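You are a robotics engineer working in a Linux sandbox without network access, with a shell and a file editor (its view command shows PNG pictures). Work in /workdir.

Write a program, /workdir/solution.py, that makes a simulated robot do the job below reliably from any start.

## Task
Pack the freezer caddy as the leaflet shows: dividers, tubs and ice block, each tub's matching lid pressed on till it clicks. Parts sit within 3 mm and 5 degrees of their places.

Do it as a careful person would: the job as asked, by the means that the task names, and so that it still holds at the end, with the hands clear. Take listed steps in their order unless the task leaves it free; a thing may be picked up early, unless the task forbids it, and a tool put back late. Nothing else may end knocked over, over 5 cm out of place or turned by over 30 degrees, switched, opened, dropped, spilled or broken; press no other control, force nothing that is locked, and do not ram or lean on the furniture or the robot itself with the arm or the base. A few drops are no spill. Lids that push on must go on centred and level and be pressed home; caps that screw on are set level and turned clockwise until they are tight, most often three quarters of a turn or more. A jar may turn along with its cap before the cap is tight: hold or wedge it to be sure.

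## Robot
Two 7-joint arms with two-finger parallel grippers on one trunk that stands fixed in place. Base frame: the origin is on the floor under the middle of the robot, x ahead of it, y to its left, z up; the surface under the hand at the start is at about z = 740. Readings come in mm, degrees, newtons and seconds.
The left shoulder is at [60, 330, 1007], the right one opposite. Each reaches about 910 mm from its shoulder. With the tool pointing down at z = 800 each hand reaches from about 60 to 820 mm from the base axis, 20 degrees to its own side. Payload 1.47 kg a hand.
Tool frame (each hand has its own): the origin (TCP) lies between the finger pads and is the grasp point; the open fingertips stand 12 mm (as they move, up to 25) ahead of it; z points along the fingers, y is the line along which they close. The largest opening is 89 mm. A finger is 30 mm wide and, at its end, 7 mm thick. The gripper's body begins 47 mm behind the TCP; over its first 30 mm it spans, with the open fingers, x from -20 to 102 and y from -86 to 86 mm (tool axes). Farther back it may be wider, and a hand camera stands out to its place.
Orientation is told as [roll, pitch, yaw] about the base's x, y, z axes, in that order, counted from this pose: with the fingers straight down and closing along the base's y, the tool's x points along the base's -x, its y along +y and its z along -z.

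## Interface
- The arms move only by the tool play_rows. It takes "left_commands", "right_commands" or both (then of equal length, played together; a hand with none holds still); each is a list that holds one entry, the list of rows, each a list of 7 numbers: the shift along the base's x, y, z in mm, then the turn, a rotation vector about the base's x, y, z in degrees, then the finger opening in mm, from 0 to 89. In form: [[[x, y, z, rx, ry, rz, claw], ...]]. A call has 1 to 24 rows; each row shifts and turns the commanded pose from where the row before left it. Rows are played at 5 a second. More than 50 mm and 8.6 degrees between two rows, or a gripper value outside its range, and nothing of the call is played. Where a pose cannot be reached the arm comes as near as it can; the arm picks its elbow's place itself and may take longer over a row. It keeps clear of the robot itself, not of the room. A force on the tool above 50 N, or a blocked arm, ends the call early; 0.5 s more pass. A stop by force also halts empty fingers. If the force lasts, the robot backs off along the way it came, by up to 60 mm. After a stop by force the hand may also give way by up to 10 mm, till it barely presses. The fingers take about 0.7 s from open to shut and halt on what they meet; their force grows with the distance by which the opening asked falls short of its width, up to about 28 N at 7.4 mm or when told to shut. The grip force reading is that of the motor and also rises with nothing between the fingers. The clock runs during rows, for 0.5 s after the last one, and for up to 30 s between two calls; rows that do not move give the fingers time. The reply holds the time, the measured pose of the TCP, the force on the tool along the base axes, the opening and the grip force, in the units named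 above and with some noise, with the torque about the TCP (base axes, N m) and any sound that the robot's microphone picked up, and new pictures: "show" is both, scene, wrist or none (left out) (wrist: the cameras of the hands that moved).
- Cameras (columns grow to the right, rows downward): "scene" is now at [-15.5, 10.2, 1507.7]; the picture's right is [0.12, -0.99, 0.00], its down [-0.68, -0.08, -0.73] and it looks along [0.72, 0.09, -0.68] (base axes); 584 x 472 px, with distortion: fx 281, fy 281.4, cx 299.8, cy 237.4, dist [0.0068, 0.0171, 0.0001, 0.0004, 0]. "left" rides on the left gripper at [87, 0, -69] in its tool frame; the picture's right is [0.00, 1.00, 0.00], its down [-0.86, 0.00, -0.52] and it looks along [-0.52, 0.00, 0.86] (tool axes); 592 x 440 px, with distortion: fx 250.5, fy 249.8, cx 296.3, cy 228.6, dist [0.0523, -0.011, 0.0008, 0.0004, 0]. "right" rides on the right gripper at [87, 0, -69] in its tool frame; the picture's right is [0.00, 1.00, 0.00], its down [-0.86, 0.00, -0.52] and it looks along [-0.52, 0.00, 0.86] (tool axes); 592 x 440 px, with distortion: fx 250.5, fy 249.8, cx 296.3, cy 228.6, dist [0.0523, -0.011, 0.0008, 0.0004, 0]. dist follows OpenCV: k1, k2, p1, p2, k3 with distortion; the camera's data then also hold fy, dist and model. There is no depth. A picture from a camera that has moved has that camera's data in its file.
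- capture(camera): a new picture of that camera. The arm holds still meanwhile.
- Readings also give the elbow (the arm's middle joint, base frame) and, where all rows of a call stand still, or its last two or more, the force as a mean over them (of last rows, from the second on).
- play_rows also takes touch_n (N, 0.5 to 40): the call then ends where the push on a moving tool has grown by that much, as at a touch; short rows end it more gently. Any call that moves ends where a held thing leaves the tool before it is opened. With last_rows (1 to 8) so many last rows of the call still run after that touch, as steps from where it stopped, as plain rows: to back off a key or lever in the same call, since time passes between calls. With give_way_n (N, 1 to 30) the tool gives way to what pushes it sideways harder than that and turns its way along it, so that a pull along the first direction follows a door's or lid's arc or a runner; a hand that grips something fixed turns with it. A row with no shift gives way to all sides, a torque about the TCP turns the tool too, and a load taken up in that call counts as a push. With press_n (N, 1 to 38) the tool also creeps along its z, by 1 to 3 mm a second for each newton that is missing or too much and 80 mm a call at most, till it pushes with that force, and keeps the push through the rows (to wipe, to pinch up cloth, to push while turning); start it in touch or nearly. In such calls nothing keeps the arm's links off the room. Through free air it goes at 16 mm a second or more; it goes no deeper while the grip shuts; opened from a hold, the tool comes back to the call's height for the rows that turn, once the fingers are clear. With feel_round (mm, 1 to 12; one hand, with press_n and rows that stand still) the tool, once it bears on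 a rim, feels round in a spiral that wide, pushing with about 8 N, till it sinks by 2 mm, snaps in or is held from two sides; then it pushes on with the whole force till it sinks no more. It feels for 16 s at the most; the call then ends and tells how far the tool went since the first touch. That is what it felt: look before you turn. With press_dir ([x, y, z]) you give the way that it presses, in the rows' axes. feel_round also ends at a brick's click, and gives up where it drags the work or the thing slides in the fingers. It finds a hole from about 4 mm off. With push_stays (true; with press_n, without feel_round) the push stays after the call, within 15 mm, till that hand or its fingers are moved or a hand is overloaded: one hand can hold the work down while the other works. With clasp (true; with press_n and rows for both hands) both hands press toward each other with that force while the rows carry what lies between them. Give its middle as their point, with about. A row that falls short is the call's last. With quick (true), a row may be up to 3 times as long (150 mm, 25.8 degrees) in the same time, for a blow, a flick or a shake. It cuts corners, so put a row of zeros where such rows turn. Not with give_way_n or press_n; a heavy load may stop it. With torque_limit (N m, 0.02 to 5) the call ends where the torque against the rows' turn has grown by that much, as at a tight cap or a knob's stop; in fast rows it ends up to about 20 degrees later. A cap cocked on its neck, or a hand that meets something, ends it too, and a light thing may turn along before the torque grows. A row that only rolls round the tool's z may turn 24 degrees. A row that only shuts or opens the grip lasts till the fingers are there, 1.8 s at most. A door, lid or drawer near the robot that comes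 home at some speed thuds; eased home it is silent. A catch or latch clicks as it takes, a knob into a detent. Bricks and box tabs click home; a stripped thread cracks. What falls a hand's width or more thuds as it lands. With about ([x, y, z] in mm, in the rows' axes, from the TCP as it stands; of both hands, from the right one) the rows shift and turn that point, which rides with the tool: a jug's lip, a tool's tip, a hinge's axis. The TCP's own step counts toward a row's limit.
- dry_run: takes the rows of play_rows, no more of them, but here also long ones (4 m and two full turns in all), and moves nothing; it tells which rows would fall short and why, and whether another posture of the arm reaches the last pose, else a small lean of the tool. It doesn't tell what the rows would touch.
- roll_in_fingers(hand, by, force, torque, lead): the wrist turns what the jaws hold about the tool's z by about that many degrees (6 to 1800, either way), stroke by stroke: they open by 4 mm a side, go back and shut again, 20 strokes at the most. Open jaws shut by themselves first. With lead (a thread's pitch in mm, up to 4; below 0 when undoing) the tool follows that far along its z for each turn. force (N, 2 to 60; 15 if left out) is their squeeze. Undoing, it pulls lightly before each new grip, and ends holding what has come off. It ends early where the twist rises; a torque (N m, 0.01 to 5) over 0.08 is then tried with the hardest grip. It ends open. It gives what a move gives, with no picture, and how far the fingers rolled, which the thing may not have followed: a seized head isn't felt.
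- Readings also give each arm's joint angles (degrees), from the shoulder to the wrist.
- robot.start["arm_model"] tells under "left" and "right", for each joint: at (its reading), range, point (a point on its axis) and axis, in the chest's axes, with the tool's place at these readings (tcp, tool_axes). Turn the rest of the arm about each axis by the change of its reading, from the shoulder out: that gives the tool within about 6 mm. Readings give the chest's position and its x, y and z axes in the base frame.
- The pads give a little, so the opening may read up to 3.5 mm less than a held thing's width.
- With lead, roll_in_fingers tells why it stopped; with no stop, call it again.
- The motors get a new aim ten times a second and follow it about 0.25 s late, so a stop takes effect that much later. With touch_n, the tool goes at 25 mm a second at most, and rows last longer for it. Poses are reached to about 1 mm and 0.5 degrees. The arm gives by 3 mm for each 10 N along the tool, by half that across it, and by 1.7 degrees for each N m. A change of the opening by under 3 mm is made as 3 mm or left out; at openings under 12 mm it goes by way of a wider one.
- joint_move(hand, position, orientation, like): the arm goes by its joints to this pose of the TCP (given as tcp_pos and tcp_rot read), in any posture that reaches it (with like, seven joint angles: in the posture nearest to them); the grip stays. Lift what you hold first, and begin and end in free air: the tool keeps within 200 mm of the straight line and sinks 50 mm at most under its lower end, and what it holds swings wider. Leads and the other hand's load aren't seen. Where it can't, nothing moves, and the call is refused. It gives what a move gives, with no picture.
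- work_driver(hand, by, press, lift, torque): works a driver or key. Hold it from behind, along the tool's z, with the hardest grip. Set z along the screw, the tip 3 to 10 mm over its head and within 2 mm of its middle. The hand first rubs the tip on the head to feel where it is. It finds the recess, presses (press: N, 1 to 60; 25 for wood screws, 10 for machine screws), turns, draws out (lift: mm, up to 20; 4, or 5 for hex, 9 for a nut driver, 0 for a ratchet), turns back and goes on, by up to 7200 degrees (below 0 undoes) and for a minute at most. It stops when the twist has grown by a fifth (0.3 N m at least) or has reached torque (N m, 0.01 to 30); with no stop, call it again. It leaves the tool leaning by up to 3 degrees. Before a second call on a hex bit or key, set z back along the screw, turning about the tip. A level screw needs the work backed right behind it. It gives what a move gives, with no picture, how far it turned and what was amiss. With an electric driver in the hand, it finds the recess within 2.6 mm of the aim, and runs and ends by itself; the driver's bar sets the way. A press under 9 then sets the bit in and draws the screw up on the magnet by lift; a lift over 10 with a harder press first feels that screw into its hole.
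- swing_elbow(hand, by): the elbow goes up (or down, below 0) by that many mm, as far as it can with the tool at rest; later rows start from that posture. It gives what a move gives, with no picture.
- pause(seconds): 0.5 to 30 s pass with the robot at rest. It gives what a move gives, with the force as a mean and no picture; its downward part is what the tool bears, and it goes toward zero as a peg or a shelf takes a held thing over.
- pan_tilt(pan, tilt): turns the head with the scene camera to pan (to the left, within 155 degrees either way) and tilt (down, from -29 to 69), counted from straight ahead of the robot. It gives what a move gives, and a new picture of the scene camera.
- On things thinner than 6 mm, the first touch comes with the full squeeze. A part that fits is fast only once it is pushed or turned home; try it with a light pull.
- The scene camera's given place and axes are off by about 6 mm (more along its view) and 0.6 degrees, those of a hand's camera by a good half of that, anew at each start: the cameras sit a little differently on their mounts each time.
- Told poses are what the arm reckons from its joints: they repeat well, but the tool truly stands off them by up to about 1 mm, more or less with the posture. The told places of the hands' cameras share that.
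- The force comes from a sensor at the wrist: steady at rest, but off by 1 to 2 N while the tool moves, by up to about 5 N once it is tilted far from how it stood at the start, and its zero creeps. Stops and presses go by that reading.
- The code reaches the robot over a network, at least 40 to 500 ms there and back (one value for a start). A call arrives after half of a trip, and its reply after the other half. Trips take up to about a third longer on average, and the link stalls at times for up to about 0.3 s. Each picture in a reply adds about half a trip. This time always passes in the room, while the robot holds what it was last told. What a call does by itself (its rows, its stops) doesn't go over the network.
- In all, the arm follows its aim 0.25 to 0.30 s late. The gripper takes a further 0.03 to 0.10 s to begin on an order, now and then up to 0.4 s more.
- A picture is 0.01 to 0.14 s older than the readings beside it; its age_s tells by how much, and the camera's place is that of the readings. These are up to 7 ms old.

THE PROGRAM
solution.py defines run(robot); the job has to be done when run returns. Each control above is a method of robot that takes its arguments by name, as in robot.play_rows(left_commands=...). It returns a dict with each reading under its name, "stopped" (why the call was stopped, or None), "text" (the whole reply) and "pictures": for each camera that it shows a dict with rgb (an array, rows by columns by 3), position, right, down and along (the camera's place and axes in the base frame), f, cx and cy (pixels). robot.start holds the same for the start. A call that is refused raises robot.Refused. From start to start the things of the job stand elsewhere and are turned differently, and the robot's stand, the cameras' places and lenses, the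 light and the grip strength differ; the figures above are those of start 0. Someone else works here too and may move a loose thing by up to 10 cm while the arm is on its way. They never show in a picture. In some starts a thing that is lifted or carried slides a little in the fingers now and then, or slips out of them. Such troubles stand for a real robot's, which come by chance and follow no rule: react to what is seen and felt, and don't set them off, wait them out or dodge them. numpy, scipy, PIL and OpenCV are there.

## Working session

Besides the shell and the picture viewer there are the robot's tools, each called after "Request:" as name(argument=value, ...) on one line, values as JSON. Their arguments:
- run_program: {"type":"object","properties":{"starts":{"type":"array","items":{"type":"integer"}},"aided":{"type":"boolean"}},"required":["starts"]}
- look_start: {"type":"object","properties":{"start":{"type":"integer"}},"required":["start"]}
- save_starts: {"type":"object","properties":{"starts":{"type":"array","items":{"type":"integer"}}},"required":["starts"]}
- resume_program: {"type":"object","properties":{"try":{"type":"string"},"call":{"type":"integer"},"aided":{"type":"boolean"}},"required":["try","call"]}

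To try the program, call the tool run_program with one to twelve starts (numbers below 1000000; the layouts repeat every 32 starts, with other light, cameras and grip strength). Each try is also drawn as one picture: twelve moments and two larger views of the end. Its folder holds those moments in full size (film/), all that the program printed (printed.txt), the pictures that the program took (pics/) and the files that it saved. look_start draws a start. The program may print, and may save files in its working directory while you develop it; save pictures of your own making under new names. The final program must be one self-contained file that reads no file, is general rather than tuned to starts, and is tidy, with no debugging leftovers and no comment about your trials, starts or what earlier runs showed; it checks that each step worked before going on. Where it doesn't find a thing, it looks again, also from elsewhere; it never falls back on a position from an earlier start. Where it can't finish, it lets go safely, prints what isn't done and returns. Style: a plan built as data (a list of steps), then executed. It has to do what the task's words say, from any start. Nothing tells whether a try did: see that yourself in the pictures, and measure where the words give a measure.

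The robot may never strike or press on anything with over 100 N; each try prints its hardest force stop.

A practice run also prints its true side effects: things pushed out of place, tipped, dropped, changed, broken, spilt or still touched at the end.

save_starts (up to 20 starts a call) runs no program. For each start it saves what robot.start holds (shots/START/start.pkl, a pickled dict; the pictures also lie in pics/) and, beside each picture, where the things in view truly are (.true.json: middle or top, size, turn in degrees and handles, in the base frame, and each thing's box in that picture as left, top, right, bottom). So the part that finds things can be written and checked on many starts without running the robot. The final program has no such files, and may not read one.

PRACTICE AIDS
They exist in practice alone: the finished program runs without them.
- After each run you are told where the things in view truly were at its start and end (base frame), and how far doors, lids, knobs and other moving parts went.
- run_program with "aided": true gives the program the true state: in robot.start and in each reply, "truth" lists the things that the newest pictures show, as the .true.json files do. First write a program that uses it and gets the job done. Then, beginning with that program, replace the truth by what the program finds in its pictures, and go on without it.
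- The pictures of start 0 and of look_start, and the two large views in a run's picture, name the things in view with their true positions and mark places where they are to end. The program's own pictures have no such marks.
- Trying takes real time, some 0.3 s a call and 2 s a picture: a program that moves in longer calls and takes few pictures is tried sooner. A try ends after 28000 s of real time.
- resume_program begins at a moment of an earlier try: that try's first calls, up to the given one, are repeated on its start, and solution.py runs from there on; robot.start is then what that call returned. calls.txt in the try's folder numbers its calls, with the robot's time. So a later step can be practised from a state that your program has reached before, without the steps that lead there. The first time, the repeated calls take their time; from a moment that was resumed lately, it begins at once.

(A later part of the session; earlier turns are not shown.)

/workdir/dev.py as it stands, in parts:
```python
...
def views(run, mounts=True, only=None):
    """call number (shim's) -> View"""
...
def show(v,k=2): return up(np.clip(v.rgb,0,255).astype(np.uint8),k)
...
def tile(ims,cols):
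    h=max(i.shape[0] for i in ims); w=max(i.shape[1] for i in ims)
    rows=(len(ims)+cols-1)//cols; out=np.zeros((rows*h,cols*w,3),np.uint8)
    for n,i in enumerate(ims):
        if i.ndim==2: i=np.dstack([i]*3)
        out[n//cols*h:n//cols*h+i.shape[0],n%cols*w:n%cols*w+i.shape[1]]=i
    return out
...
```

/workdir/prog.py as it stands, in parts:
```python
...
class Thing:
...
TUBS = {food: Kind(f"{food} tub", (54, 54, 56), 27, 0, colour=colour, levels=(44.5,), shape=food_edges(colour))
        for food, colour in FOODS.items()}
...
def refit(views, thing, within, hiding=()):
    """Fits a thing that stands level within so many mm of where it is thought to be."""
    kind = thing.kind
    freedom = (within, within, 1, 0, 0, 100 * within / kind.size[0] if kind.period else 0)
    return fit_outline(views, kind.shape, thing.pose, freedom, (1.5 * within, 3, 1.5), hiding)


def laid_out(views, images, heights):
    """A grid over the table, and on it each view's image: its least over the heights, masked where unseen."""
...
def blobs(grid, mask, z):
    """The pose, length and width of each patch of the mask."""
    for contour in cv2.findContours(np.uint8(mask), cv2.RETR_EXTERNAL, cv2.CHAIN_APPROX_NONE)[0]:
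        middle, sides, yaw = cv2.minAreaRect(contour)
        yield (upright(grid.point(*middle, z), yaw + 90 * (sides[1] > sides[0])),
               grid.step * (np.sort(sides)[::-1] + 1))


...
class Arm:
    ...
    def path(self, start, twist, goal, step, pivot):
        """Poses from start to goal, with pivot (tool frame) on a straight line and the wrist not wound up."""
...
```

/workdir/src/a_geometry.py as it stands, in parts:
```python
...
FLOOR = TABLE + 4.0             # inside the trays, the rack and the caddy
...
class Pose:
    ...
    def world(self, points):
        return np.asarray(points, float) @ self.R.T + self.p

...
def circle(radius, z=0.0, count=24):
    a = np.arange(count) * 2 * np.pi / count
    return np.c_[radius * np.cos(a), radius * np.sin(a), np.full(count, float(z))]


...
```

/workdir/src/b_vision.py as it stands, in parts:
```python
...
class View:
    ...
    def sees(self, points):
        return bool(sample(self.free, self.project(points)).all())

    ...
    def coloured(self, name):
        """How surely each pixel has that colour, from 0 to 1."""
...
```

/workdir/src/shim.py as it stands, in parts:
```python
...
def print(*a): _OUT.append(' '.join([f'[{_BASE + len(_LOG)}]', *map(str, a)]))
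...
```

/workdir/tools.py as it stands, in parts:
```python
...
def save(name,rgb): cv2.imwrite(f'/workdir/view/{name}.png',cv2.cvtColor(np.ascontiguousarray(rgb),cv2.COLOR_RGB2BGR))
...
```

```bash
cd /workdir && cat src/e_grips.py src/f_packer.py src/g_plan.py
```

```text
# ---------------------------------------------------------------- choosing grips

@dataclass
class Handle:
    """How a kind of thing is held."""
    width: float                # between the pads
    opening: float              # of the fingers as they come and go
    low: float                  # of the fingertips over the thing's foot
    tilts: tuple                # of the tool, about the line along which it closes
    shifts: tuple = (0,)        # of the grip along the thing, toward the wrist
    leans: tuple = (0,)         # of the tool across the thing as it picks, which the thing can follow
    period: float = 0.0         # the turn after which the grip is the same; 0 if the grip is on something round


def handle_of(kind):
    if kind is LONG:
        return Handle(4, 24, 14, (0, 10, 20, 30), (35, 105), (0, -2, 2, -4, 4, -6, 6, -8, 8), 180)
    if kind is SHORT:
        return Handle(4, 24, 14, (0, 10, 20, 30), (35,), (0, -2, 2, -4, 4, -6, 6), 180)
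    if kind is ICE:
        return Handle(16, 36, 57, (0, 5, 10))
    if kind in TUBS.values():
        return Handle(54, 66, 39, (0, 5, 10, 15, 20))
    return Handle(60, 72, kind.size[2] - 10.5, (0, 5, 10, 15, 20, 25, 30))


def holds(kind):
    """Poses of the tool in the thing's frame, each with its cost."""
    handle = handle_of(kind)
    for tilt, shift in itertools.product(handle.tilts, handle.shifts):
        R = tool_axes(0, tilt)
        aside = 0.0 if handle.period else min(9.0, 0.45 * tilt)
        tip = np.array([shift - aside, 0, handle.low + 15 * np.sin(np.radians(tilt))])
        cost = ((tilt - 10) / 30) ** 2 if handle.period else tilt / 15
        yield Pose(tip - R[:, 2] * fingertip(handle.width), R), cost + 0.002 * shift


def gripper_points(handle):
    """Points on the fingers, on the way that they close, and on the gripper's body and camera, in the tool frame."""
    tip, half = fingertip(handle.opening), handle.opening / 2
    finger = np.r_[corners(np.linspace(-15, 15, 5), (half + 7,), (tip, tip - 12, tip - 25, tip - 38)),
                   corners((-15, 0, 15), (half + 1, handle.width / 2 + 2), (fingertip(handle.width),)),
                   corners((-9, 0, 9), (half + 12.5,), (tip - 8, tip - 22, tip - 38)),
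                   corners((-15, 15), (half + 18,), (tip - 38,)), corners((-15, 15), (half + 44,), (tip - 66,)),
                   corners((-22, 60, 104), (0, 48), (-47, -77))]
    return np.r_[finger, finger * (1, -1, 1)]


def clearance(tool, points, obstacles):
    near = [thing for thing in obstacles if flat_distance(thing.pose.p, tool.p) < 130 + thing.kind.size[0] / 2]
    return min([thing.distance(tool.world(points)).min() for thing in near], default=np.inf)


def lifted(tool, held=np.zeros((0, 3))):
    """The tool pose, raised till the fingers and the points that they hold are above everything."""
    lowest = tool.world(np.r_[corners((-15, 15), (-20, 20), (25,)), held])[:, 2].min()
    return tool.shifted(Z * max(0.0, CLEAR - lowest))


def viewpoint(tool, point, bearing):
    """The tool pose, shifted level till its camera sees the point so many degrees beyond its axis."""
    ray = tool.R @ turn(Y * (bearing - CAMERA_TILT)) @ Z
    eye = tool.world(CAMERA_IN_TOOL)
    return tool.shifted(point - eye - ray * (point[2] - eye[2]) / ray[2])


@dataclass
class Grip:
    """A way to bring a thing to its place: the tool lies at frame @ hold."""
    arm: Arm
    hold: Pose
    pick: Pose                  # the frame at which it is picked, in the thing's frame
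    place: Pose                 # the frame at which it is set down, in the place's frame
    cost: float


def best_frame(arm, kind, hold, pose, frames, obstacles):
    """The cheapest of the frames (each with its own cost) for the hold, at a thing or a place with this pose."""
    points, best = gripper_points(handle_of(kind)), (np.inf, None)
    for frame, cost in frames:
        tool = pose @ frame @ hold
        cost += 3 * max(arm.strain(tool), arm.strain(tool.shifted(Z * 70))) + abs(arm.twist(tool)) / 300
        if cost < best[0]:
            cost += (max(0.0, 7 - clearance(tool, points, obstacles)) / 3) ** 2
            best = min(best, (cost, frame), key=lambda entry: entry[0])
    return best


def choose_grip(arms, thing, around_thing, place, around_place):
    """The arm, hold and turns that are easiest to reach and keep farthest from the things around."""
    kind, handle = thing.kind, handle_of(thing.kind)
    turns = np.arange(0, 360, handle.period or 5)
    picks = [(Pose(R=turn(Z * yaw) @ turn(X * lean)), (lean / 4) ** 2) for yaw in turns for lean in handle.leans]
    grips = []
    for arm, (hold, cost) in itertools.product(arms, holds(kind)):
        pick_cost, pick = best_frame(arm, kind, hold, thing.pose, picks, around_thing)
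        yaws = pick.yaw + np.arange(0, 360, kind.period) if kind.period else turns
        place_cost, set_down = best_frame(arm, kind, hold, place, [(upright((0, 0, 0), yaw), 0.0) for yaw in yaws],
                                          around_place)
        grips.append(Grip(arm, hold, pick, set_down, cost + pick_cost + place_cost))
    return min(grips, key=lambda grip: grip.cost)


# ---------------------------------------------------------------- skills

LID_SEAT = 48.0                 # of a closed lid's lower edge over its tub's foot
FOOD_UNDER = {lid: food for food, lid in LIDS.items()}


@dataclass(eq=False)
class Step:
    """One part and its place in the caddy, whose x runs to the right and whose y runs to the back."""
    skill: str
    kind: Kind
    x: float
    y: float
    yaw: float = 0.0

    @property
    def pose(self):
        return upright((self.x, self.y, FLOOR - TABLE + (LID_SEAT if self.skill == "cap" else 0)), self.yaw)

    def __str__(self):
        return f"the {self.kind.name} at {self.x:.0f}, {self.y:.0f} mm from the caddy's middle"


@dataclass
class Load:
    """A thing in a hand."""
    arm: Arm
    kind: Kind
    grasp: Pose                 # the tool's pose in the thing's frame
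    origin: Pose                # the tool's pose at which it was gripped

    @property
    def points(self):
        return self.grasp.local(self.kind.hull())

    @property
    def held(self):
        width = handle_of(self.kind).width
        return width - min(3.5, width / 2) < self.arm.gap < width + 2.5

    def locate(self, view):
        """Corrects the grasp by where the hand's camera sees the thing, which may have slid between the pads."""
        guess = view.tool @ self.grasp.inverse()
        pads = upright(view.tool.world(Z * 15), heading(view.tool.R[:, 1]) - 90)
        level, slid = (fit_outline([view], self.kind.shape, guess, freedom, reaches, axes=pads) for freedom, reaches in (
            ((3, 1.5, 0.5, 0, 0, 1.5), (4, 2, 1.5)), ((5, 1.5, 5, 0, 6, 1.5), (8, 4, 2, 1.5))))
        print("   in hand", level.change, round(level.support, 2), level.count, "slid", slid.change, round(slid.support, 2), slid.doubt[[2, 4]]) #DBG
        if slid and (not level or np.any(np.abs(slid.change[[2, 4]]) > 2.5 + slid.doubt[[2, 4]])):
            self.grasp = slid.pose.inverse() @ view.tool
            print("   SLID") #DBG
        elif level:
            self.grasp = level.pose.shifted(-Z * level.change[2]).inverse() @ view.tool
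        else:
            raise Trouble(f"the {self.kind.name} does not lie in the fingers as it should")


def leaflet_behind(divider_pose):
    """The leaflet, which leans back behind the rack."""
    foot = Pose((divider_pose.p[0] + 35, divider_pose.p[1], FLOOR), turn(Y * -60) @ turn(Z * 90))
    return Thing(Kind("leaflet", (430, 330, 10)), foot @ Pose((0, -165, -10)))


class Packer:
    """What is known of the table, and the skills that pack the caddy."""

    def __init__(self, robot, plan):
        self.body, self.plan = Body(robot), plan
        self.arms = (self.body.left, self.body.right)
        self.caddy, self.leaflet, self.load = None, None, None
        self.loose, self.trays, self.done = [], [], []

    def park(self, arm):
        home = Pose((370, 380 * arm.sign, 1000), tool_axes(135 * arm.sign))
        if np.linalg.norm(arm.pose.p - home.p) > 10:
            arm.move(lifted(arm.aim).shifted(Z * 20), home)

    def use(self, arm):
        self.park(self.body.other(arm))
        return arm

    def prepare(self):
        for arm in self.arms:
            self.use(arm).calibrate()
        self.survey()

    # Looking

    def survey(self):
        """Looks over the table with both hands' cameras, and from other places while something is missing."""
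        found, caddies = [], []
        for x, aside, z in ((600, 0, 1090), (530, -40, 1060), (660, 30, 1030)):
            self.trays = []
            for arm, line in zip(self.arms, ((480, 340, 180, 20), (-420, -280, -120, 40))):
                self.use(arm).claw = 10
                views = []
                for y in line:
                    arm.move(camera_over(np.array([x, min(y + aside, 480), z], float), 180))
                    views.append(arm.look())
                found += find_parts(views)
                caddies += filter(None, [find_caddy(views)])
                self.trays += find_trays(views)
            if caddies:
                self.note_caddy(max(caddies, key=lambda fit: fit.count * fit.support).pose)
                self.note_parts(found)
                print("survey", self.caddy.pose.p, self.caddy.pose.yaw, len(self.loose), len(self.trays), self.missing(), [(t.kind.name, *np.int32(t.pose.p[:2]).tolist()) for t in self.loose]) #DBG
                if not self.missing():
                    return
        if not caddies:
            raise Trouble("the caddy was not found")

    def note_caddy(self, pose):
        ahead = self.caddy.pose.yaw if self.caddy else -90
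        self.caddy = Thing(CADDY, upright([*pose.p[:2], TABLE], ahead + wrap(pose.yaw - ahead, 180)))

    def note_parts(self, found):
        self.loose = []
        for _, thing in sorted(found, key=lambda entry: -entry[0]):
            if all(other.distance(thing.pose.p) > 6 for other in self.loose + self.packed()):
                self.loose.append(thing)
                if thing.kind is LONG and not self.leaflet:
                    self.leaflet = leaflet_behind(thing.pose)

    def missing(self):
        needed = Counter(step.kind.name for step in self.plan if step not in self.done)
        return list((needed - Counter(thing.kind.name for thing in self.loose)).elements())

    def packed(self):
        return [Thing(step.kind, self.caddy.pose @ step.pose) for step in self.done]

    def obstacles(self, beside):
        """Everything on the table but the part that stands at that pose."""
        parts = [thing for thing in self.loose + self.packed() if flat_distance(thing.pose.p, beside.p) > 10]
        return parts + self.trays + [self.caddy] + [self.leaflet] * bool(self.leaflet)

    def spot(self, thing, view, within):
        """Corrects a thing's pose by a view from close by."""
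        fit = refit([view], thing, within)
        print("   spot", fit.change[[0, 1, 2, 5]], round(fit.support, 2), fit.count) #DBG
        if not fit or flat_distance(fit.pose.p, thing.pose.p) > 1.7 * within:
            raise Trouble(f"the {thing.kind.name} is not where it was")
        thing.pose = upright([*fit.pose.p[:2], thing.pose.p[2]], fit.pose.yaw)

    def spot_caddy(self, arm, view, hiding):
        """Corrects the caddy's pose by a view, or searches for it. Tells whether it has been moved."""
        before = self.caddy.pose.p
        fit = refit([view], self.caddy, 4, hiding + [thing.hull() for thing in self.packed()])
        print("   caddy", fit.change[[0, 1, 2, 5]], round(fit.support, 2), fit.count, fit.doubt[[0, 1, 5]]) #DBG
        if not fit:
            arm.move(arm.within_reach(arm.aim.shifted(Z * 90)))
            fit = find_caddy([view, arm.look()], [thing.hull() for thing in self.packed()])
        if not fit:
            raise Trouble("the caddy is not where it was")
        self.note_caddy(fit.pose)
        return flat_distance(before, fit.pose.p) > 8

    # Picking

    def choose(self, step):
        """The part that is easiest to bring to the step's place, and the grip for it."""
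        place = self.caddy.pose @ step.pose
        things = [thing for thing in self.loose if thing.kind is step.kind]
        things = [thing for thing in things if flat_distance(thing.pose.p, place.p) < 15] or things
        if not things:
            raise Trouble(f"no {step.kind.name} was found")
        options = [(thing, choose_grip(self.arms, thing, self.obstacles(thing.pose), place, self.obstacles(place)))
                   for thing in things]
        return min(options, key=lambda option: option[1].cost)

    def grip(self, thing, grip):
        """Lowers the open fingers round the thing, makes sure that it is still there, and shuts them."""
        arm, kind, handle = grip.arm, thing.kind, handle_of(thing.kind)
        tool = thing.pose @ grip.pick @ grip.hold
        arm.claw = handle.opening
        arm.move(lifted(tool), tool.shifted(Z * (kind.size[2] - handle.low + 6)))
        if arm.move(tool, step=4, touch=5):
            raise Trouble(f"the fingers met something beside the {kind.name}")
        self.spot(thing, arm.look(), 3)
        arm.set_claw(max(0.0, handle.width - 12))
        print("   gripped", arm.gap, arm.read("grasp_force"), arm.force, arm.pose.p - tool.p) #DBG
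        hold = grip.hold.shifted(Z * (arm.pose.p[2] - tool.p[2]))
        self.load = Load(arm, kind, grip.place @ hold, arm.pose)
        if not self.load.held:
            raise Trouble(f"the {kind.name} is not in the fingers")

    def take(self, step):
        """Looks at a part for the step from close by, grips it and lifts it clear. Gives the arm that holds it."""
        thing, grip = self.choose(step)
        arm, kind, flat = self.use(grip.arm), thing.kind, step.skill == "slot"
        tool = thing.pose @ grip.pick @ grip.hold
        print("   take", arm.side, "cost %.1f" % grip.cost, "at", thing.pose.p, "tilt", *swing_and_yaw(tool.R)) #DBG
        top = np.r_[(tool if flat else thing.pose).p[:2], thing.pose.p[2] + kind.levels[-1]]
        arm.claw = OPEN
        arm.move(lifted(arm.aim), viewpoint(lifted(tool), top, -8 if flat else 18))
        self.spot(thing, arm.look(), 6)
        self.grip(thing, grip)
        self.loose.remove(thing)
        arm.move(arm.aim.shifted(Z * 14), step=5)
        arm.move(lifted(arm.aim, self.load.points))
        return arm

    # Placing

    def find_place(self, step):
        """Carries the load near its place, and gives that place as the hand's camera sees it."""
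        load, arm = self.load, self.load.arm
        for _ in range(3):
            place = self.caddy.pose @ step.pose
            above = lifted(place @ load.grasp, load.points)
            station = above.shifted(Z * 50) if step.skill == "slot" else viewpoint(above, np.r_[place.p[:2], FLOOR + 40], 18)
            arm.move(station, pivot=load.points.mean(0))
            view = arm.look()
            load.locate(view)
            hiding = [view.tool.world(load.points)]
            if not self.spot_caddy(arm, view, hiding):
                break
        place = self.caddy.pose @ step.pose
        if step.skill == "cap":
            tub = Thing(TUBS[FOOD_UNDER[step.kind]], place.shifted(-Z * LID_SEAT))
            fit = refit([view], tub, 4, hiding)
            print("   tub", fit.change[:3], round(fit.support, 2), fit.count) #DBG
            if not fit:
                raise Trouble(f"the {tub.kind.name} is not in its place")
            place = Pose([*fit.pose.p[:2], place.p[2]], place.R)
        return place

    def set_down(self, step, hover, touch):
        """Lowers the load into its place from that height and lets go. Gives the place."""
        load, arm = self.load, self.load.arm
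        for _ in range(3):
            place = self.find_place(step)
            arm.move(lifted(place @ load.grasp, load.points), (place @ load.grasp).shifted(Z * hover))
            load.locate(arm.look())
            tool = place @ load.grasp
            arm.move(tool.shifted(Z * (hover - 1)), tool.shifted(-Z * 1.0), step=3, touch=touch)
            print("   lowered", arm.pose.p - tool.p, turn_vector(arm.pose.R @ tool.R.T), arm.force) #DBG
            if arm.pose.p[2] - tool.p[2] < 4.5:
                self.release()
                return place
            arm.move(lifted(arm.aim, load.points), step=12)
        raise Trouble(f"the {step.kind.name} does not go into its place")

    def release(self):
        arm, kind, handle = self.load.arm, self.load.kind, handle_of(self.load.kind)
        self.load = None
        arm.set_claw(handle.opening)
        arm.move(arm.aim.shifted(Z * (kind.size[2] - handle.low + 12)), step=10)

    def press_lid(self, arm, place):
        """Presses on the lid's middle with shut fingers, as upright as the arm reaches. Tells whether it clicked."""
        top, yaw = place.p + Z * 12, swing_and_yaw(arm.aim.R)[1]
        tools = [Pose(top, tool_axes(yaw, tilt)) @ Pose((13 * bool(tilt), 0, -fingertip(0))) for tilt in range(0, 35, 5)]
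        tool = min(tools, key=lambda tool: arm.strain(tool) + (1 + tool.R[2, 2]) * 20)
        arm.set_claw(0)
        arm.move(tool.shifted(Z * 10))
        touched = arm.move(tool.shifted(-Z * 4), step=2, touch=4)
        print("   tips", touched, arm.pose.p - tool.p, *swing_and_yaw(tool.R)) #DBG
        clicked = touched and arm.pose.p[2] - tool.p[2] < 5 and arm.press(38, 6)
        arm.move(arm.aim.shifted(Z * 15), step=8)
        return clicked

    def inspect(self, step, arm):
        """Looks at the part just placed, and once more from higher up if it is not seen. Gives it as it stands."""
        arm.claw = OPEN
        for height, bearing in ((50, 16), (100, 5)):
            place = self.caddy.pose @ step.pose
            station = viewpoint(lifted(Pose(place.p, arm.aim.R)).shifted(Z * height), np.r_[place.p[:2], FLOOR + 40], bearing)
            if step.skill == "slot":
                station = lifted(arm.aim).shifted(Z * height)
                aside = station.R[:, 1]
                station = station.shifted(60 * aside * np.sign(aside @ (arm.shoulder - station.p)))
            arm.move(lifted(arm.aim), arm.within_reach(station))
            view = arm.look()
            self.spot_caddy(arm, view, [Thing(step.kind, place).hull()])
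            place = self.caddy.pose @ step.pose
            fit = refit([view], Thing(step.kind, place), 4)
            print("   OFF", fit.change[[0, 1, 2, 5]], round(fit.support, 2), fit.count) #DBG
            if fit:
                return Thing(step.kind, upright([*fit.pose.p[:2], place.p[2]], fit.pose.yaw))
        raise Trouble(f"the {step.kind.name} is not seen in its place")

    def centre(self, step, arm):
        """Checks where the part stands, and shifts it while it is off its place."""
        for limit in (1.8, 2.0, 2.2, 2.8):
            thing, place = self.inspect(step, arm), self.caddy.pose @ step.pose
            if flat_distance(thing.pose.p, place.p) < limit and abs(wrap(thing.pose.yaw - place.yaw)) < 1.5 * limit:
                return
            around, shift = self.obstacles(place), place @ thing.pose.inverse()
            self.grip(thing, choose_grip([arm], thing, around, place, around))
            tool = arm.pose
            arm.move(tool.shifted(Z * 2), (shift @ tool).shifted(Z * 2), step=1)
            arm.move(shift @ tool, step=1, touch=3)
            self.release()
        raise Trouble(f"the {step.kind.name} does not stay in the middle of its place")

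    # The skills that the plan names

    def slot(self, step):
        arm = self.take(step)
        self.set_down(step, 41, 6)
        self.inspect(step, arm)
        self.done.append(step)

    def stand(self, step):
        arm = self.take(step)
        self.set_down(step, 41, 4)
        self.centre(step, arm)
        self.done.append(step)

    def cap(self, step):
        for _ in range(3):
            arm = self.take(step)
            if self.press_lid(arm, self.set_down(step, 15, 4)):
                self.done.append(step)
                return self.centre(Step("stand", CLOSED[FOOD_UNDER[step.kind]], step.x, step.y), arm)
            self.loose.append(self.inspect(step, arm))
        raise Trouble(f"the {step.kind.name} does not click")

    # Carrying out a step

    def let_go(self):
        """Puts back what a hand still holds, and raises both hands clear."""
        if self.load and self.load.held:
            arm, tool = self.load.arm, self.load.origin
            arm.move(lifted(arm.aim, self.load.points), lifted(tool, self.load.points), pivot=self.load.points.mean(0))
            arm.move(tool.shifted(-Z * 1.0), step=4, touch=4)
        if self.load:
            self.release()
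        for arm in self.arms:
            if lifted(arm.aim).p[2] > arm.aim.p[2] + 1:
                arm.move(lifted(arm.aim), step=15)

    def do(self, step):
        """Does a step. After a trouble it looks over the table again and begins the step anew."""
        for _ in range(5):
            try:
                return getattr(self, step.skill)(step)
            except Trouble as trouble:
                print(f"Trouble with {step}: {trouble}")
                self.let_go()
                self.survey()
            if step in self.done:
                return
        raise Trouble(f"{step} did not succeed")


# ---------------------------------------------------------------- the plan

COLUMNS = (-105.0, -35.0, 35.0, 105.0)
BACK, FRONT = 35.0, -35.0


def row(y, *foods):
    """A row of tubs from left to right, and then their lids."""
    return ([Step("stand", TUBS[food], x, y) for x, food in zip(COLUMNS, foods)]
            + [Step("cap", LIDS[food], x, y) for x, food in zip(COLUMNS, foods)])


PLAN = [
    Step("slot", LONG, 0, 0),
    Step("slot", SHORT, -70, 0, 90),
    Step("slot", SHORT, 0, 0, 90),
    Step("slot", SHORT, 70, 0, 90),
    *row(BACK, "tomato", "tomato", "tomato", "broth"),
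    *row(FRONT, "spinach", "spinach", "broth"),
    Step("stand", ICE, COLUMNS[3], FRONT),
]


def run(robot):
    packer = Packer(robot, PLAN)
    packer.prepare()
    for step in PLAN:
        if step not in packer.done:
            packer.do(step)
    for arm in packer.arms:
        packer.park(arm)
```

```bash
cd /workdir && cat src/shim.py build.py dev.py tools.py s.sh L.py; ls runs
```

```text
# ---- development shim (not part of the final program)
import pickle as _pickle, sys as _sys, traceback as _tb, base64 as _b64
_run = run
_LOG = []
_STATES = {}
_RESUME = None #RESUME
_BASE = _RESUME[0] if _RESUME else 0
_KINDS = {k.name: k for k in PARTS + [CADDY]}
class _Proxy:
    def __init__(s, r):
        s._r = r; s.start = dict(r.start); s.Refused = r.Refused
        if _RESUME: s.start = {**_pickle.loads(_b64.b64decode(_RESUME[1]))['reading'], **s.start}
    def __getattr__(s, n):
        f = getattr(s._r, n)
        def g(**k):
            r = f(**k)
            e = {a: b for a, b in r.items() if a != 'pictures'}
            e['pictures'] = {c: {a: b for a, b in p.items() if a != 'rgb'} for c, p in (r.get('pictures') or {}).items()}
            _LOG.append((n, k, e)); return r
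        return g
def _t(t): return t and (t.kind.name, t.kind.size, t.kind.corner, t.kind.wall, t.pose.p, t.pose.R)
def _u(t): return t and Thing(_KINDS.get(t[0]) or Kind(t[0], t[1], t[2], wall=t[3]), Pose(t[4], t[5]))
def _state(p):
    return dict(reading={a: b for a, b in p.body.reading.items() if a not in ('pictures', 'truth')},
                arms=[(a.mount, a.white, a.aim.p, a.aim.R, a.claw) for a in p.arms], caddy=_t(p.caddy), leaflet=_t(p.leaflet),
                loose=[_t(t) for t in p.loose], trays=[_t(t) for t in p.trays], done=[PLAN.index(s) for s in p.done])
def _restore(p):
    s = _pickle.loads(_b64.b64decode(_RESUME[1]))
    for a, (m, w, ap, aR, c) in zip(p.arms, s['arms']):
        a.mount, a.white, a.claw = m, w, c
        if ap is not None: a.aim = Pose(ap, aR)
    p.caddy, p.leaflet, p.loose, p.trays = _u(s['caddy']), _u(s['leaflet']), [_u(t) for t in s['loose']], [_u(t) for t in s['trays']]
    p.done = [PLAN[i] for i in s['done']]
    if not p.loose: p.survey()
if _RESUME: Packer.prepare = _restore
_do = Packer.do
def _do2(self, step):
    _STATES[_BASE + len(_LOG)] = _state(self); print('STEP', PLAN.index(step), step); return _do(self, step)
Packer.do = _do2
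_look = Arm.look
def _look2(self):
    v = _look(self); _LOG[-1][2]['view'] = (self.side, self.mount, self.white); return v
Arm.look = _look2
_print = print
_OUT = []
def print(*a): _OUT.append(' '.join([f'[{_BASE + len(_LOG)}]', *map(str, a)]))
def run(robot):
    np.set_printoptions(precision=2, suppress=True, linewidth=200)
    try: _run(_Proxy(robot))
    except Exception: print(_tb.format_exc()); _print(_tb.format_exc()[-200:])
    finally:
        _pickle.dump([('none', {}, {'pictures': {}})] * _BASE + _LOG, open('log.pkl', 'wb')); _pickle.dump(_STATES, open('states.pkl', 'wb'))
        open('out.txt', 'w').write('\n'.join(_OUT) + '\n'); _print('\n'.join(l[:130] for l in _OUT if 'Trouble with' in l or 'SLID' in l)[-700:])
import sys,glob,pickle,base64
parts=sorted(glob.glob('/workdir/src/[a-z]_*.py'))
extra=[a for a in sys.argv[1:] if a.endswith('.py')]
src=''.join(open(p).read() for p in parts)
open('/workdir/prog.py','w').write(src)
if 'final' in sys.argv: src=''.join(l for l in src.splitlines(True) if '#DBG' not in l)
for e in extra: src+='\n\n'+open(e).read()
if 'final' not in sys.argv:
    shim=open('/workdir/src/shim.py').read()
    for a in sys.argv[1:]:
        if ':' in a:
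            run,call=a.split(':'); st=pickle.load(open(f'/workdir/runs/{run}/states.pkl','rb'))[int(call)]
            shim=shim.replace('None #RESUME',repr((int(call),base64.b64encode(pickle.dumps(st)))))
    src+=shim
open('/workdir/solution.py','w').write(src)
compile(src,'solution.py','exec'); print(len(src.split('\n')),'lines')
import pickle, glob, json, os, numpy as np, cv2
import prog as P
from prog import *
from tools import save, up
np.set_printoptions(precision=2, suppress=True, linewidth=200)
def log(run): return pickle.load(open(f'/workdir/runs/{run}/log.pkl','rb'))
def views(run, mounts=True, only=None):
    """call number (shim's) -> View"""
    L=log(run); files=sorted([f for f in glob.glob(f'/workdir/runs/{run}/pics/*.png') if not os.path.basename(f).startswith('000')], key=lambda f:int(os.path.basename(f).split('_')[0]))
    caps=[]; acc={}
    for i,(n,k,e) in enumerate(L):
        acc={**acc,**e}
        if e['pictures']: caps.append((i+1,k,acc))
        acc={a:b for a,b in acc.items() if a!='view'}
    last={}
    for i,k,e in caps:
        if 'view' in e: last[e['view'][0]]=e['view'][1:]
    out={}; files=files[len(files)-len(caps):]
    for (i,k,e),f in zip(caps,files):
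        if only is not None and i not in only: continue
        side=k['camera']; assert side in f
        pic=dict(e['pictures'][side]); pic['rgb']=cv2.imread(f)[...,::-1]
        R=Rotation.from_euler("xyz", e[side+"_tcp_rot"], degrees=True).as_matrix()
        v=View(pic,Pose(e[side+'_tcp_pos'],R@FINGERS_DOWN),e[side+'_finger_gap'],*last[side])
        v.n=i; v.side=side; v.truth=e.get('truth'); v.file=f
        out[i]=v
    return out
def show(v,k=2): return up(np.clip(v.rgb,0,255).astype(np.uint8),k)
def dots(im,px,k,col=(255,0,255),r=1):
    for p in np.reshape(px,(-1,2)): cv2.circle(im,tuple(np.int32(np.round(((p+0.5)*k-0.5)*16))),r*16,col,-1,cv2.LINE_AA,4)
def draw(im,v,shape,pose,k,col=(255,0,255)):
    for e in shape:
        pts,_,_=e.outline(pose.local(v.camera.p))
        if len(pts):
            px=v.project(pose.world(pts)); px=px[(np.abs(px)<2000).all(1)]; dots(im,px,k,col)
def tile(ims,cols):
    h=max(i.shape[0] for i in ims); w=max(i.shape[1] for i in ims)
    rows=(len(ims)+cols-1)//cols; out=np.zeros((rows*h,cols*w,3),np.uint8)
    for n,i in enumerate(ims):
        if i.ndim==2: i=np.dstack([i]*3)
        out[n//cols*h:n//cols*h+i.shape[0],n%cols*w:n%cols*w+i.shape[1]]=i
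    return out
def surveys(s):
    V=list(views(f'007_start{s}').values())
    return [v for v in V if v.side=='left'][-3:],[v for v in V if v.side=='right'][-3:]
import pickle, json, numpy as np, cv2
def load(s): return pickle.load(open(f'/workdir/shots/{s}/start.pkl','rb'))
def truth(s):
    out=[]
    for c in ['scene','left','right']:
        for t in json.load(open(f'/workdir/shots/{s}/pics/000_{c}.true.json'))['things']:
            if not any(o['name']==t['name'] and o['centre']==t['centre'] for o in out): out.append(t)
    return out
def save(name,rgb): cv2.imwrite(f'/workdir/view/{name}.png',cv2.cvtColor(np.ascontiguousarray(rgb),cv2.COLOR_RGB2BGR))
def up(im,k): return cv2.resize(im,None,fx=k,fy=k,interpolation=cv2.INTER_CUBIC)
#!/bin/bash
# s.sh RUN [from to] : show out.txt
awk -F'[][]' -v a=${2:-0} -v b=${3:-99999} '$2+0>=a && $2+0<=b' runs/$1/out.txt | sed 's/  */ /g; s/\[ /[/g' | cut -c1-${W:-190}
import sys
from dev import *
L=log(sys.argv[1])
for i in range(int(sys.argv[2])-1,min(len(L),int(sys.argv[3]))):
    n,k,e=L[i]
    if n=='capture': print(i+1,'capture',k['camera']); continue
    side='left' if 'left_commands' in k else 'right'
    rows=np.array(k[side+'_commands'][0])
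    print(i+1,f"t={e['time']:.1f}",side[0],len(rows),'rows',rows[:,:6].sum(0).round(0),'claw',rows[-1,6],'touch',k.get('touch_n'),'->',np.array(e[side+'_tcp_pos']),np.array(e[side+'_tcp_rot']).round(0),'F',np.array(e[side+'_ft_force']),'gap',e[side+'_finger_gap'],e[side+'_grasp_force'],(e['stopped'] or '')[:75],[l for l in e['text'].split('\n') if l.startswith('heard')] or '')
003_start0
004_start0
004_start1
005_start0
006_start0
007_start0
007_start13
007_start21
007_start24
007_start5
007_start8
008_start0
009_start0
010_start0
011_start0
012_start0
013_start1
013_start2
013_start3
013_start4
```

```bash
cd /workdir && for s in 1 2 3 4; do ./s.sh 013_start$s | grep -a survey | head -3 | cut -c1-190; done; cat > /tmp/a.py <<'E'
import sys; sys.path.insert(0,'/workdir')
from dev import *
ims=[]
for s in (2,3):
    V=views(f'013_start{s}',only=range(38,50))
    print(list(V),[v.side for v in V.values()])
    L=[v for v in V.values() if v.side=='left'][-4:]
    ims+= [show(v,1) for v in L[:2]]
save('a',tile(ims,2))
E
python3 /tmp/a.py
```

```text
[56] survey [566.39 -41.37 740. ] -83.30651659251072 16 3 ['tomato tub', 'red lid', 'spinach tub'] [('tomato tub', 758, 181), ('red lid', 725, -468), ('tomato tub', 685, 268), ('spinach tub'
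[74] survey [566.39 -41.37 740. ] -83.30651659251072 19 2 [] [('tomato tub', 758, 181), ('tomato tub', 574, 364), ('spinach tub', 664, 371), ('yellow lid', 523, -390), ('green lid', 536, -30
[373] survey [565.98 -42.09 740. ] -83.46618143818911 7 3 [] [('spinach tub', 665, 181), ('yellow lid', 626, -490), ('ice block', 573, 182), ('green lid', 628, -399), ('spinach tub', 670, 30
[56] survey [526.99 95.48 740. ] -9.875154906446028 17 3 ['tomato tub', 'spinach tub'] [('ice block', 567, 321), ('green lid', 552, -124), ('spinach tub', 771, 492), ('yellow lid', 653, -302
[74] survey [527.01 95.49 740. ] -9.878582128186167 18 3 ['spinach tub'] [('ice block', 567, 321), ('green lid', 552, -124), ('spinach tub', 771, 492), ('yellow lid', 653, -302), ('broth tub
[92] survey [527.01 95.49 740. ] -9.878582128186167 18 2 ['spinach tub'] [('ice block', 567, 321), ('green lid', 552, -124), ('spinach tub', 771, 492), ('yellow lid', 653, -302), ('broth tub
[56] survey [542.77 54.73 740. ] -82.26323500392823 17 2 ['tomato tub', 'spinach tub'] [('broth tub', 611, 369), ('spinach tub', 752, 452), ('red lid', 562, -189), ('red lid', 550, -364), ('
[74] survey [542.77 54.73 740. ] -82.26323500392823 18 2 ['spinach tub'] [('broth tub', 611, 369), ('spinach tub', 752, 452), ('red lid', 562, -189), ('red lid', 550, -364), ('yellow lid', 6
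[92] survey [542.77 54.73 740. ] -82.26323500392823 18 2 ['spinach tub'] [('broth tub', 611, 369), ('spinach tub', 752, 452), ('red lid', 562, -189), ('red lid', 550, -364), ('yellow lid', 6
[57] survey [587.57 157.72 740. ] -95.31965315703735 18 3 ['spinach tub'] [('tomato tub', 577, 561), ('spinach tub', 781, 528), ('red lid', 743, -84), ('red lid', 738, -176), ('yellow lid', 
[75] survey [587.57 157.72 740. ] -95.31965315703735 19 3 [] [('tomato tub', 577, 561), ('spinach tub', 781, 528), ('red lid', 743, -84), ('red lid', 738, -176), ('yellow lid', 553, -201), (
[119] survey [587.78 158.04 740. ] -95.33453129648622 17 3 ['spinach tub'] [('tomato tub', 577, 561), ('tomato tub', 669, 469), ('tomato tub', 742, 439), ('spinach tub', 781, 528), ('red lid
[38, 41, 43, 45, 47] ['right', 'left', 'left', 'left', 'left']
[38, 41, 43, 45, 47] ['right', 'left', 'left', 'left', 'left']
```

View /workdir/view/a.png

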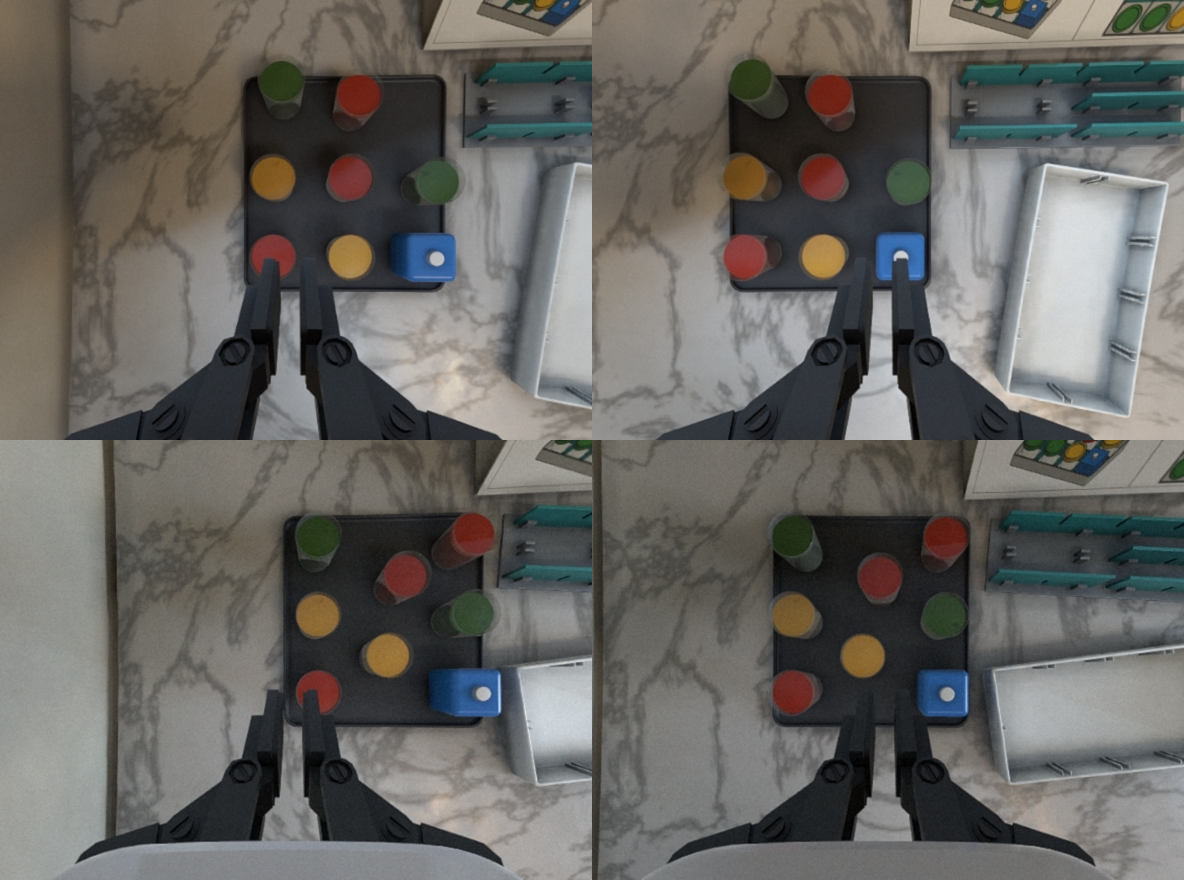

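```bash
cd /workdir && cat > /tmp/a.py <<'E'
import sys; sys.path.insert(0,'/workdir')
from dev import *
ims=[]
for s in (2,3):
    V=views(f'013_start{s}',only=range(40,50))
    L=[v for v in V.values() if v.side=='left'][-4:]
    for kind in (TUBS['spinach'],TUBS['tomato']):
        filled = [cv2.morphologyEx(view.coloured(kind.colour), cv2.MORPH_CLOSE, np.ones((5, 5))) for view in L]
        grid, layers = laid_out(L, filled, FLOOR + np.array(kind.levels))
        for guess, size in blobs(grid, layers.min(0).filled(0) > 0.4, FLOOR):
            if size[0]<20: continue
            middle = guess.world(circle(20, kind.levels[-1], 8))
            fit=refit(L,Thing(kind,guess),4)
            print(s,kind.name,guess.p,size,[v.sees(middle) for v in L],fit.support,fit.count)
        if kind.colour=='green':
            ims+=[np.uint8(255*f) for f in filled]
    ims+=[show(v,1) for v in L]
save('a',cv2.resize(tile(ims,4),None,fx=.6,fy=.6))
E
python3 /tmp/a.py
```

```text
2 spinach tub [775.  496.6 744. ] [48.67 43.01] [True, True, False, False] 0.9933774834437086 150
2 spinach tub [860.  214.6 744. ] [26.  6.] [False, False, False, False] 0.3125 25
2 spinach tub [841.42  36.39 744.  ] [42.52 25.02] [False, False, False, True] 0.30701754385964913 35
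2 spinach tub [ 559.  -100.4  744. ] [52. 40.] [False, False, True, True] 0.30434782608695654 35
2 spinach tub [ 645.  -184.4  744. ] [60. 56.] [False, False, False, True] 0.603448275862069 35
2 tomato tub [566.  503.6 744. ] [50. 48.] [False, True, False, False] 0.8712121212121212 115
2 tomato tub [662.  415.6 744. ] [50. 44.] [True, True, True, False] 0.9664804469273743 173
2 tomato tub [757.32 403.55 744.  ] [52.96 50.99] [True, True, True, False] 0.9884393063583815 171
2 tomato tub [640.5 -96.9 744. ] [47.25 45.84] [False, False, True, True] 0.27586206896551724 32
2 tomato tub [ 712.  -156.4  744. ] [60. 58.] [False, False, False, True] 0.47368421052631576 36
2 tomato tub [ 567.  -253.4  744. ] [56. 34.] [False, False, False, True] 0.5178571428571429 29
3 spinach tub [755.5  456.14 744.  ] [45.84 41.6 ] [True, True, True, False] 1.0 172
3 spinach tub [659.   271.64 744.  ] [40. 34.] [True, True, True, True] 0.9788135593220338 231
3 spinach tub [857.   156.64 744.  ] [52. 16.] [False, False, False, False] 0.4146341463414634 34
3 spinach tub [834.72 -22.15 744.  ] [26.56 25.32] [False, False, True, True] 0.24324324324324326 27
3 spinach tub [835.8  -49.76 744.  ] [27.94 15.42] [False, False, True, True] 0.2777777777777778 30
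3 spinach tub [ 728.5  -206.86  744.  ] [62.81 55.74] [False, False, False, True] 0.3157894736842105 18
3 spinach tub [ 642.   -238.36  744.  ] [58. 54.] [False, False, False, True] 0.625 35
3 tomato tub [565.5  456.14 744.  ] [47.25 45.84] [False, True, True, False] 0.9938271604938271 161
3 tomato tub [707.   353.64 744.  ] [48. 38.] [True, True, True, False] 0.9952830188679245 211
3 tomato tub [755.4  273.84 744.  ] [47.62 44.04] [True, True, True, True] 0.9782608695652174 225
3 tomato tub [862.   -25.36 744.  ] [24. 10.] [False, False, False, False] 0.24 12
3 tomato tub [862.   -59.36 744.  ] [24. 10.] [False, False, False, False] 0.17073170731707318 7
3 tomato tub [861.   -91.36 744.  ] [20.  8.] [False, False, False, False] 0.3181818181818182 14
3 tomato tub [ 568.   -166.36  744.  ] [62. 54.] [False, False, False, True] 0.4931506849315068 36
```

View /workdir/view/a.png

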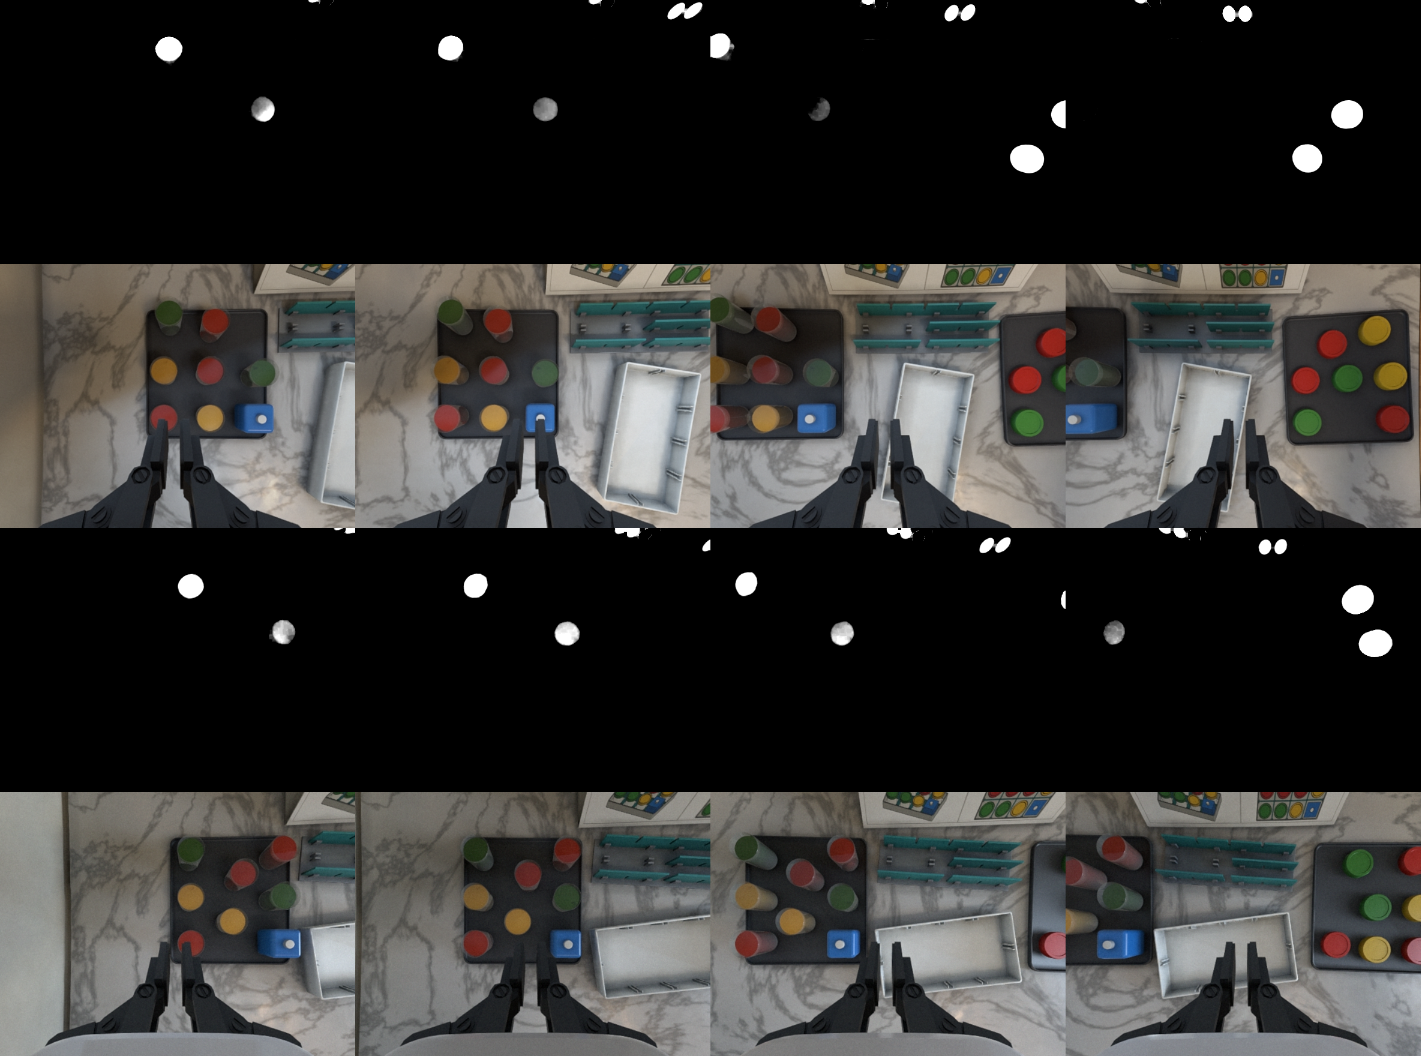

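```bash
cd /workdir && for r in runs/01[0-3]*; do r=$(basename $r); [ -f runs/$r/out.txt ] && grep -a "Trouble with" runs/$r/out.txt | cut -c1-200 | sed "s/^/$r /" ; done | grep -a -i "left the\|slip\|lost\|leav\|held\|out of" | head; python3 L.py 013_start1 528 535; python3 L.py 013_start3 246 252
```

```text
013_start1 [534] Trouble with the ice block at 105, -35 mm from the caddy's middle: the left arm was stopped in row 10 (left hand): the held thing left the tool; the commanded pose is now the measured one
013_start3 [251] Trouble with the red lid at -105, 35 mm from the caddy's middle: the right arm was stopped in row 5 (right hand): the held thing left the tool; the commanded pose is now the measured one
528 t=862.9 l 6 rows [ 58. -15.  -3.  -0.  -0.   0.] claw 36.0 touch None -> [573.5 182.2 840.5] [  0.   0. 165.] F [ 0.4  0.7 -0.8] gap 35.6 0.0  
529 t=864.6 l 5 rows [  0.   0. -14.   0.   0.   0.] claw 36.0 touch 5 -> [573.6 182.1 826.5] [  0.   0. 165.] F [ 0.3  0.6 -0.3] gap 35.6 0.1  
530 capture left
531 t=866.3 l 2 rows [0. 0. 0. 0. 0. 0.] claw 4.0 touch None -> [573.6 181.9 827.2] [  0.   0. 165.] F [-0.1  0.1  1.8] gap 15.1 27.8  
532 t=867.8 l 4 rows [ 0.  0. 14.  0.  0.  0.] claw 4.0 touch None -> [573.6 182.5 840.6] [  0.   0. 165.] F [ 0.6  0.8 -2.9] gap 15.1 27.4  
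533 t=869.5 l 5 rows [ 0.  0. 61.  0.  0.  0.] claw 4.0 touch None -> [574.  182.6 900.9] [  0.   0. 165.] F [ 0.4  0.7 -2.6] gap 15.1 27.8  
534 t=871.9 l 11 rows [ -74. -326.    0.    0.    0.    7.] claw 4.0 touch None -> [ 502.5 -134.4  901.7] [ -0.   0. 172.] F [ 0.8  0.9 -0.6] gap 4.7 0.0 stopped in row 10 (left hand): the held thing left the tool; the commanded  
535 t=873.2 l 2 rows [0. 0. 0. 0. 0. 0.] claw 36.0 touch None -> [ 502.5 -134.9  901.6] [ -0.   0. 172.] F [ 0.1  0.6 -0.9] gap 35.6 0.1  
246 t=428.6 r 6 rows [ -0.   0. -16.   0.  -0.  -0.] claw 72.0 touch 5 -> [ 562.8 -189.4  767.7] [   0.    5. -120.] F [-0.3 -0.1  0.4] gap 71.8 0.0  
247 capture right
248 t=430.1 r 2 rows [0. 0. 0. 0. 0. 0.] claw 48.0 touch None -> [ 562.7 -189.4  767.8] [  -0.    5. -120.] F [-0.3 -0.1  0.4] gap 59.1 27.8  
249 t=431.5 r 4 rows [ 0.  0. 14.  0.  0.  0.] claw 48.0 touch None -> [ 562.6 -189.1  782.1] [  -0.    5. -120.] F [-0.1 -0.2  0.2] gap 59.1 28.0  
250 t=433.1 r 5 rows [ 0.  0. 62.  0.  0.  0.] claw 48.0 touch None -> [ 562.1 -189.3  844.6] [  -0.    5. -120.] F [-0.5 -0.1  0.3] gap 59.1 27.3  
251 t=434.7 r 10 rows [-41. 307.  -0.  -0.   0. -12.] claw 48.0 touch None -> [544.5 -54.  844.8] [  -0.    5. -125.] F [-0.7  0.5  0.4] gap 47.6 0.0 stopped in row 5 (right hand): the held thing left the tool; the commanded  
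252 t=435.9 r 2 rows [0. 0. 0. 0. 0. 0.] claw 72.0 touch None -> [544.4 -54.2 844.8] [  -0.    5. -125.] F [-0.6  0.   0.3] gap 71.8 0.0  
```

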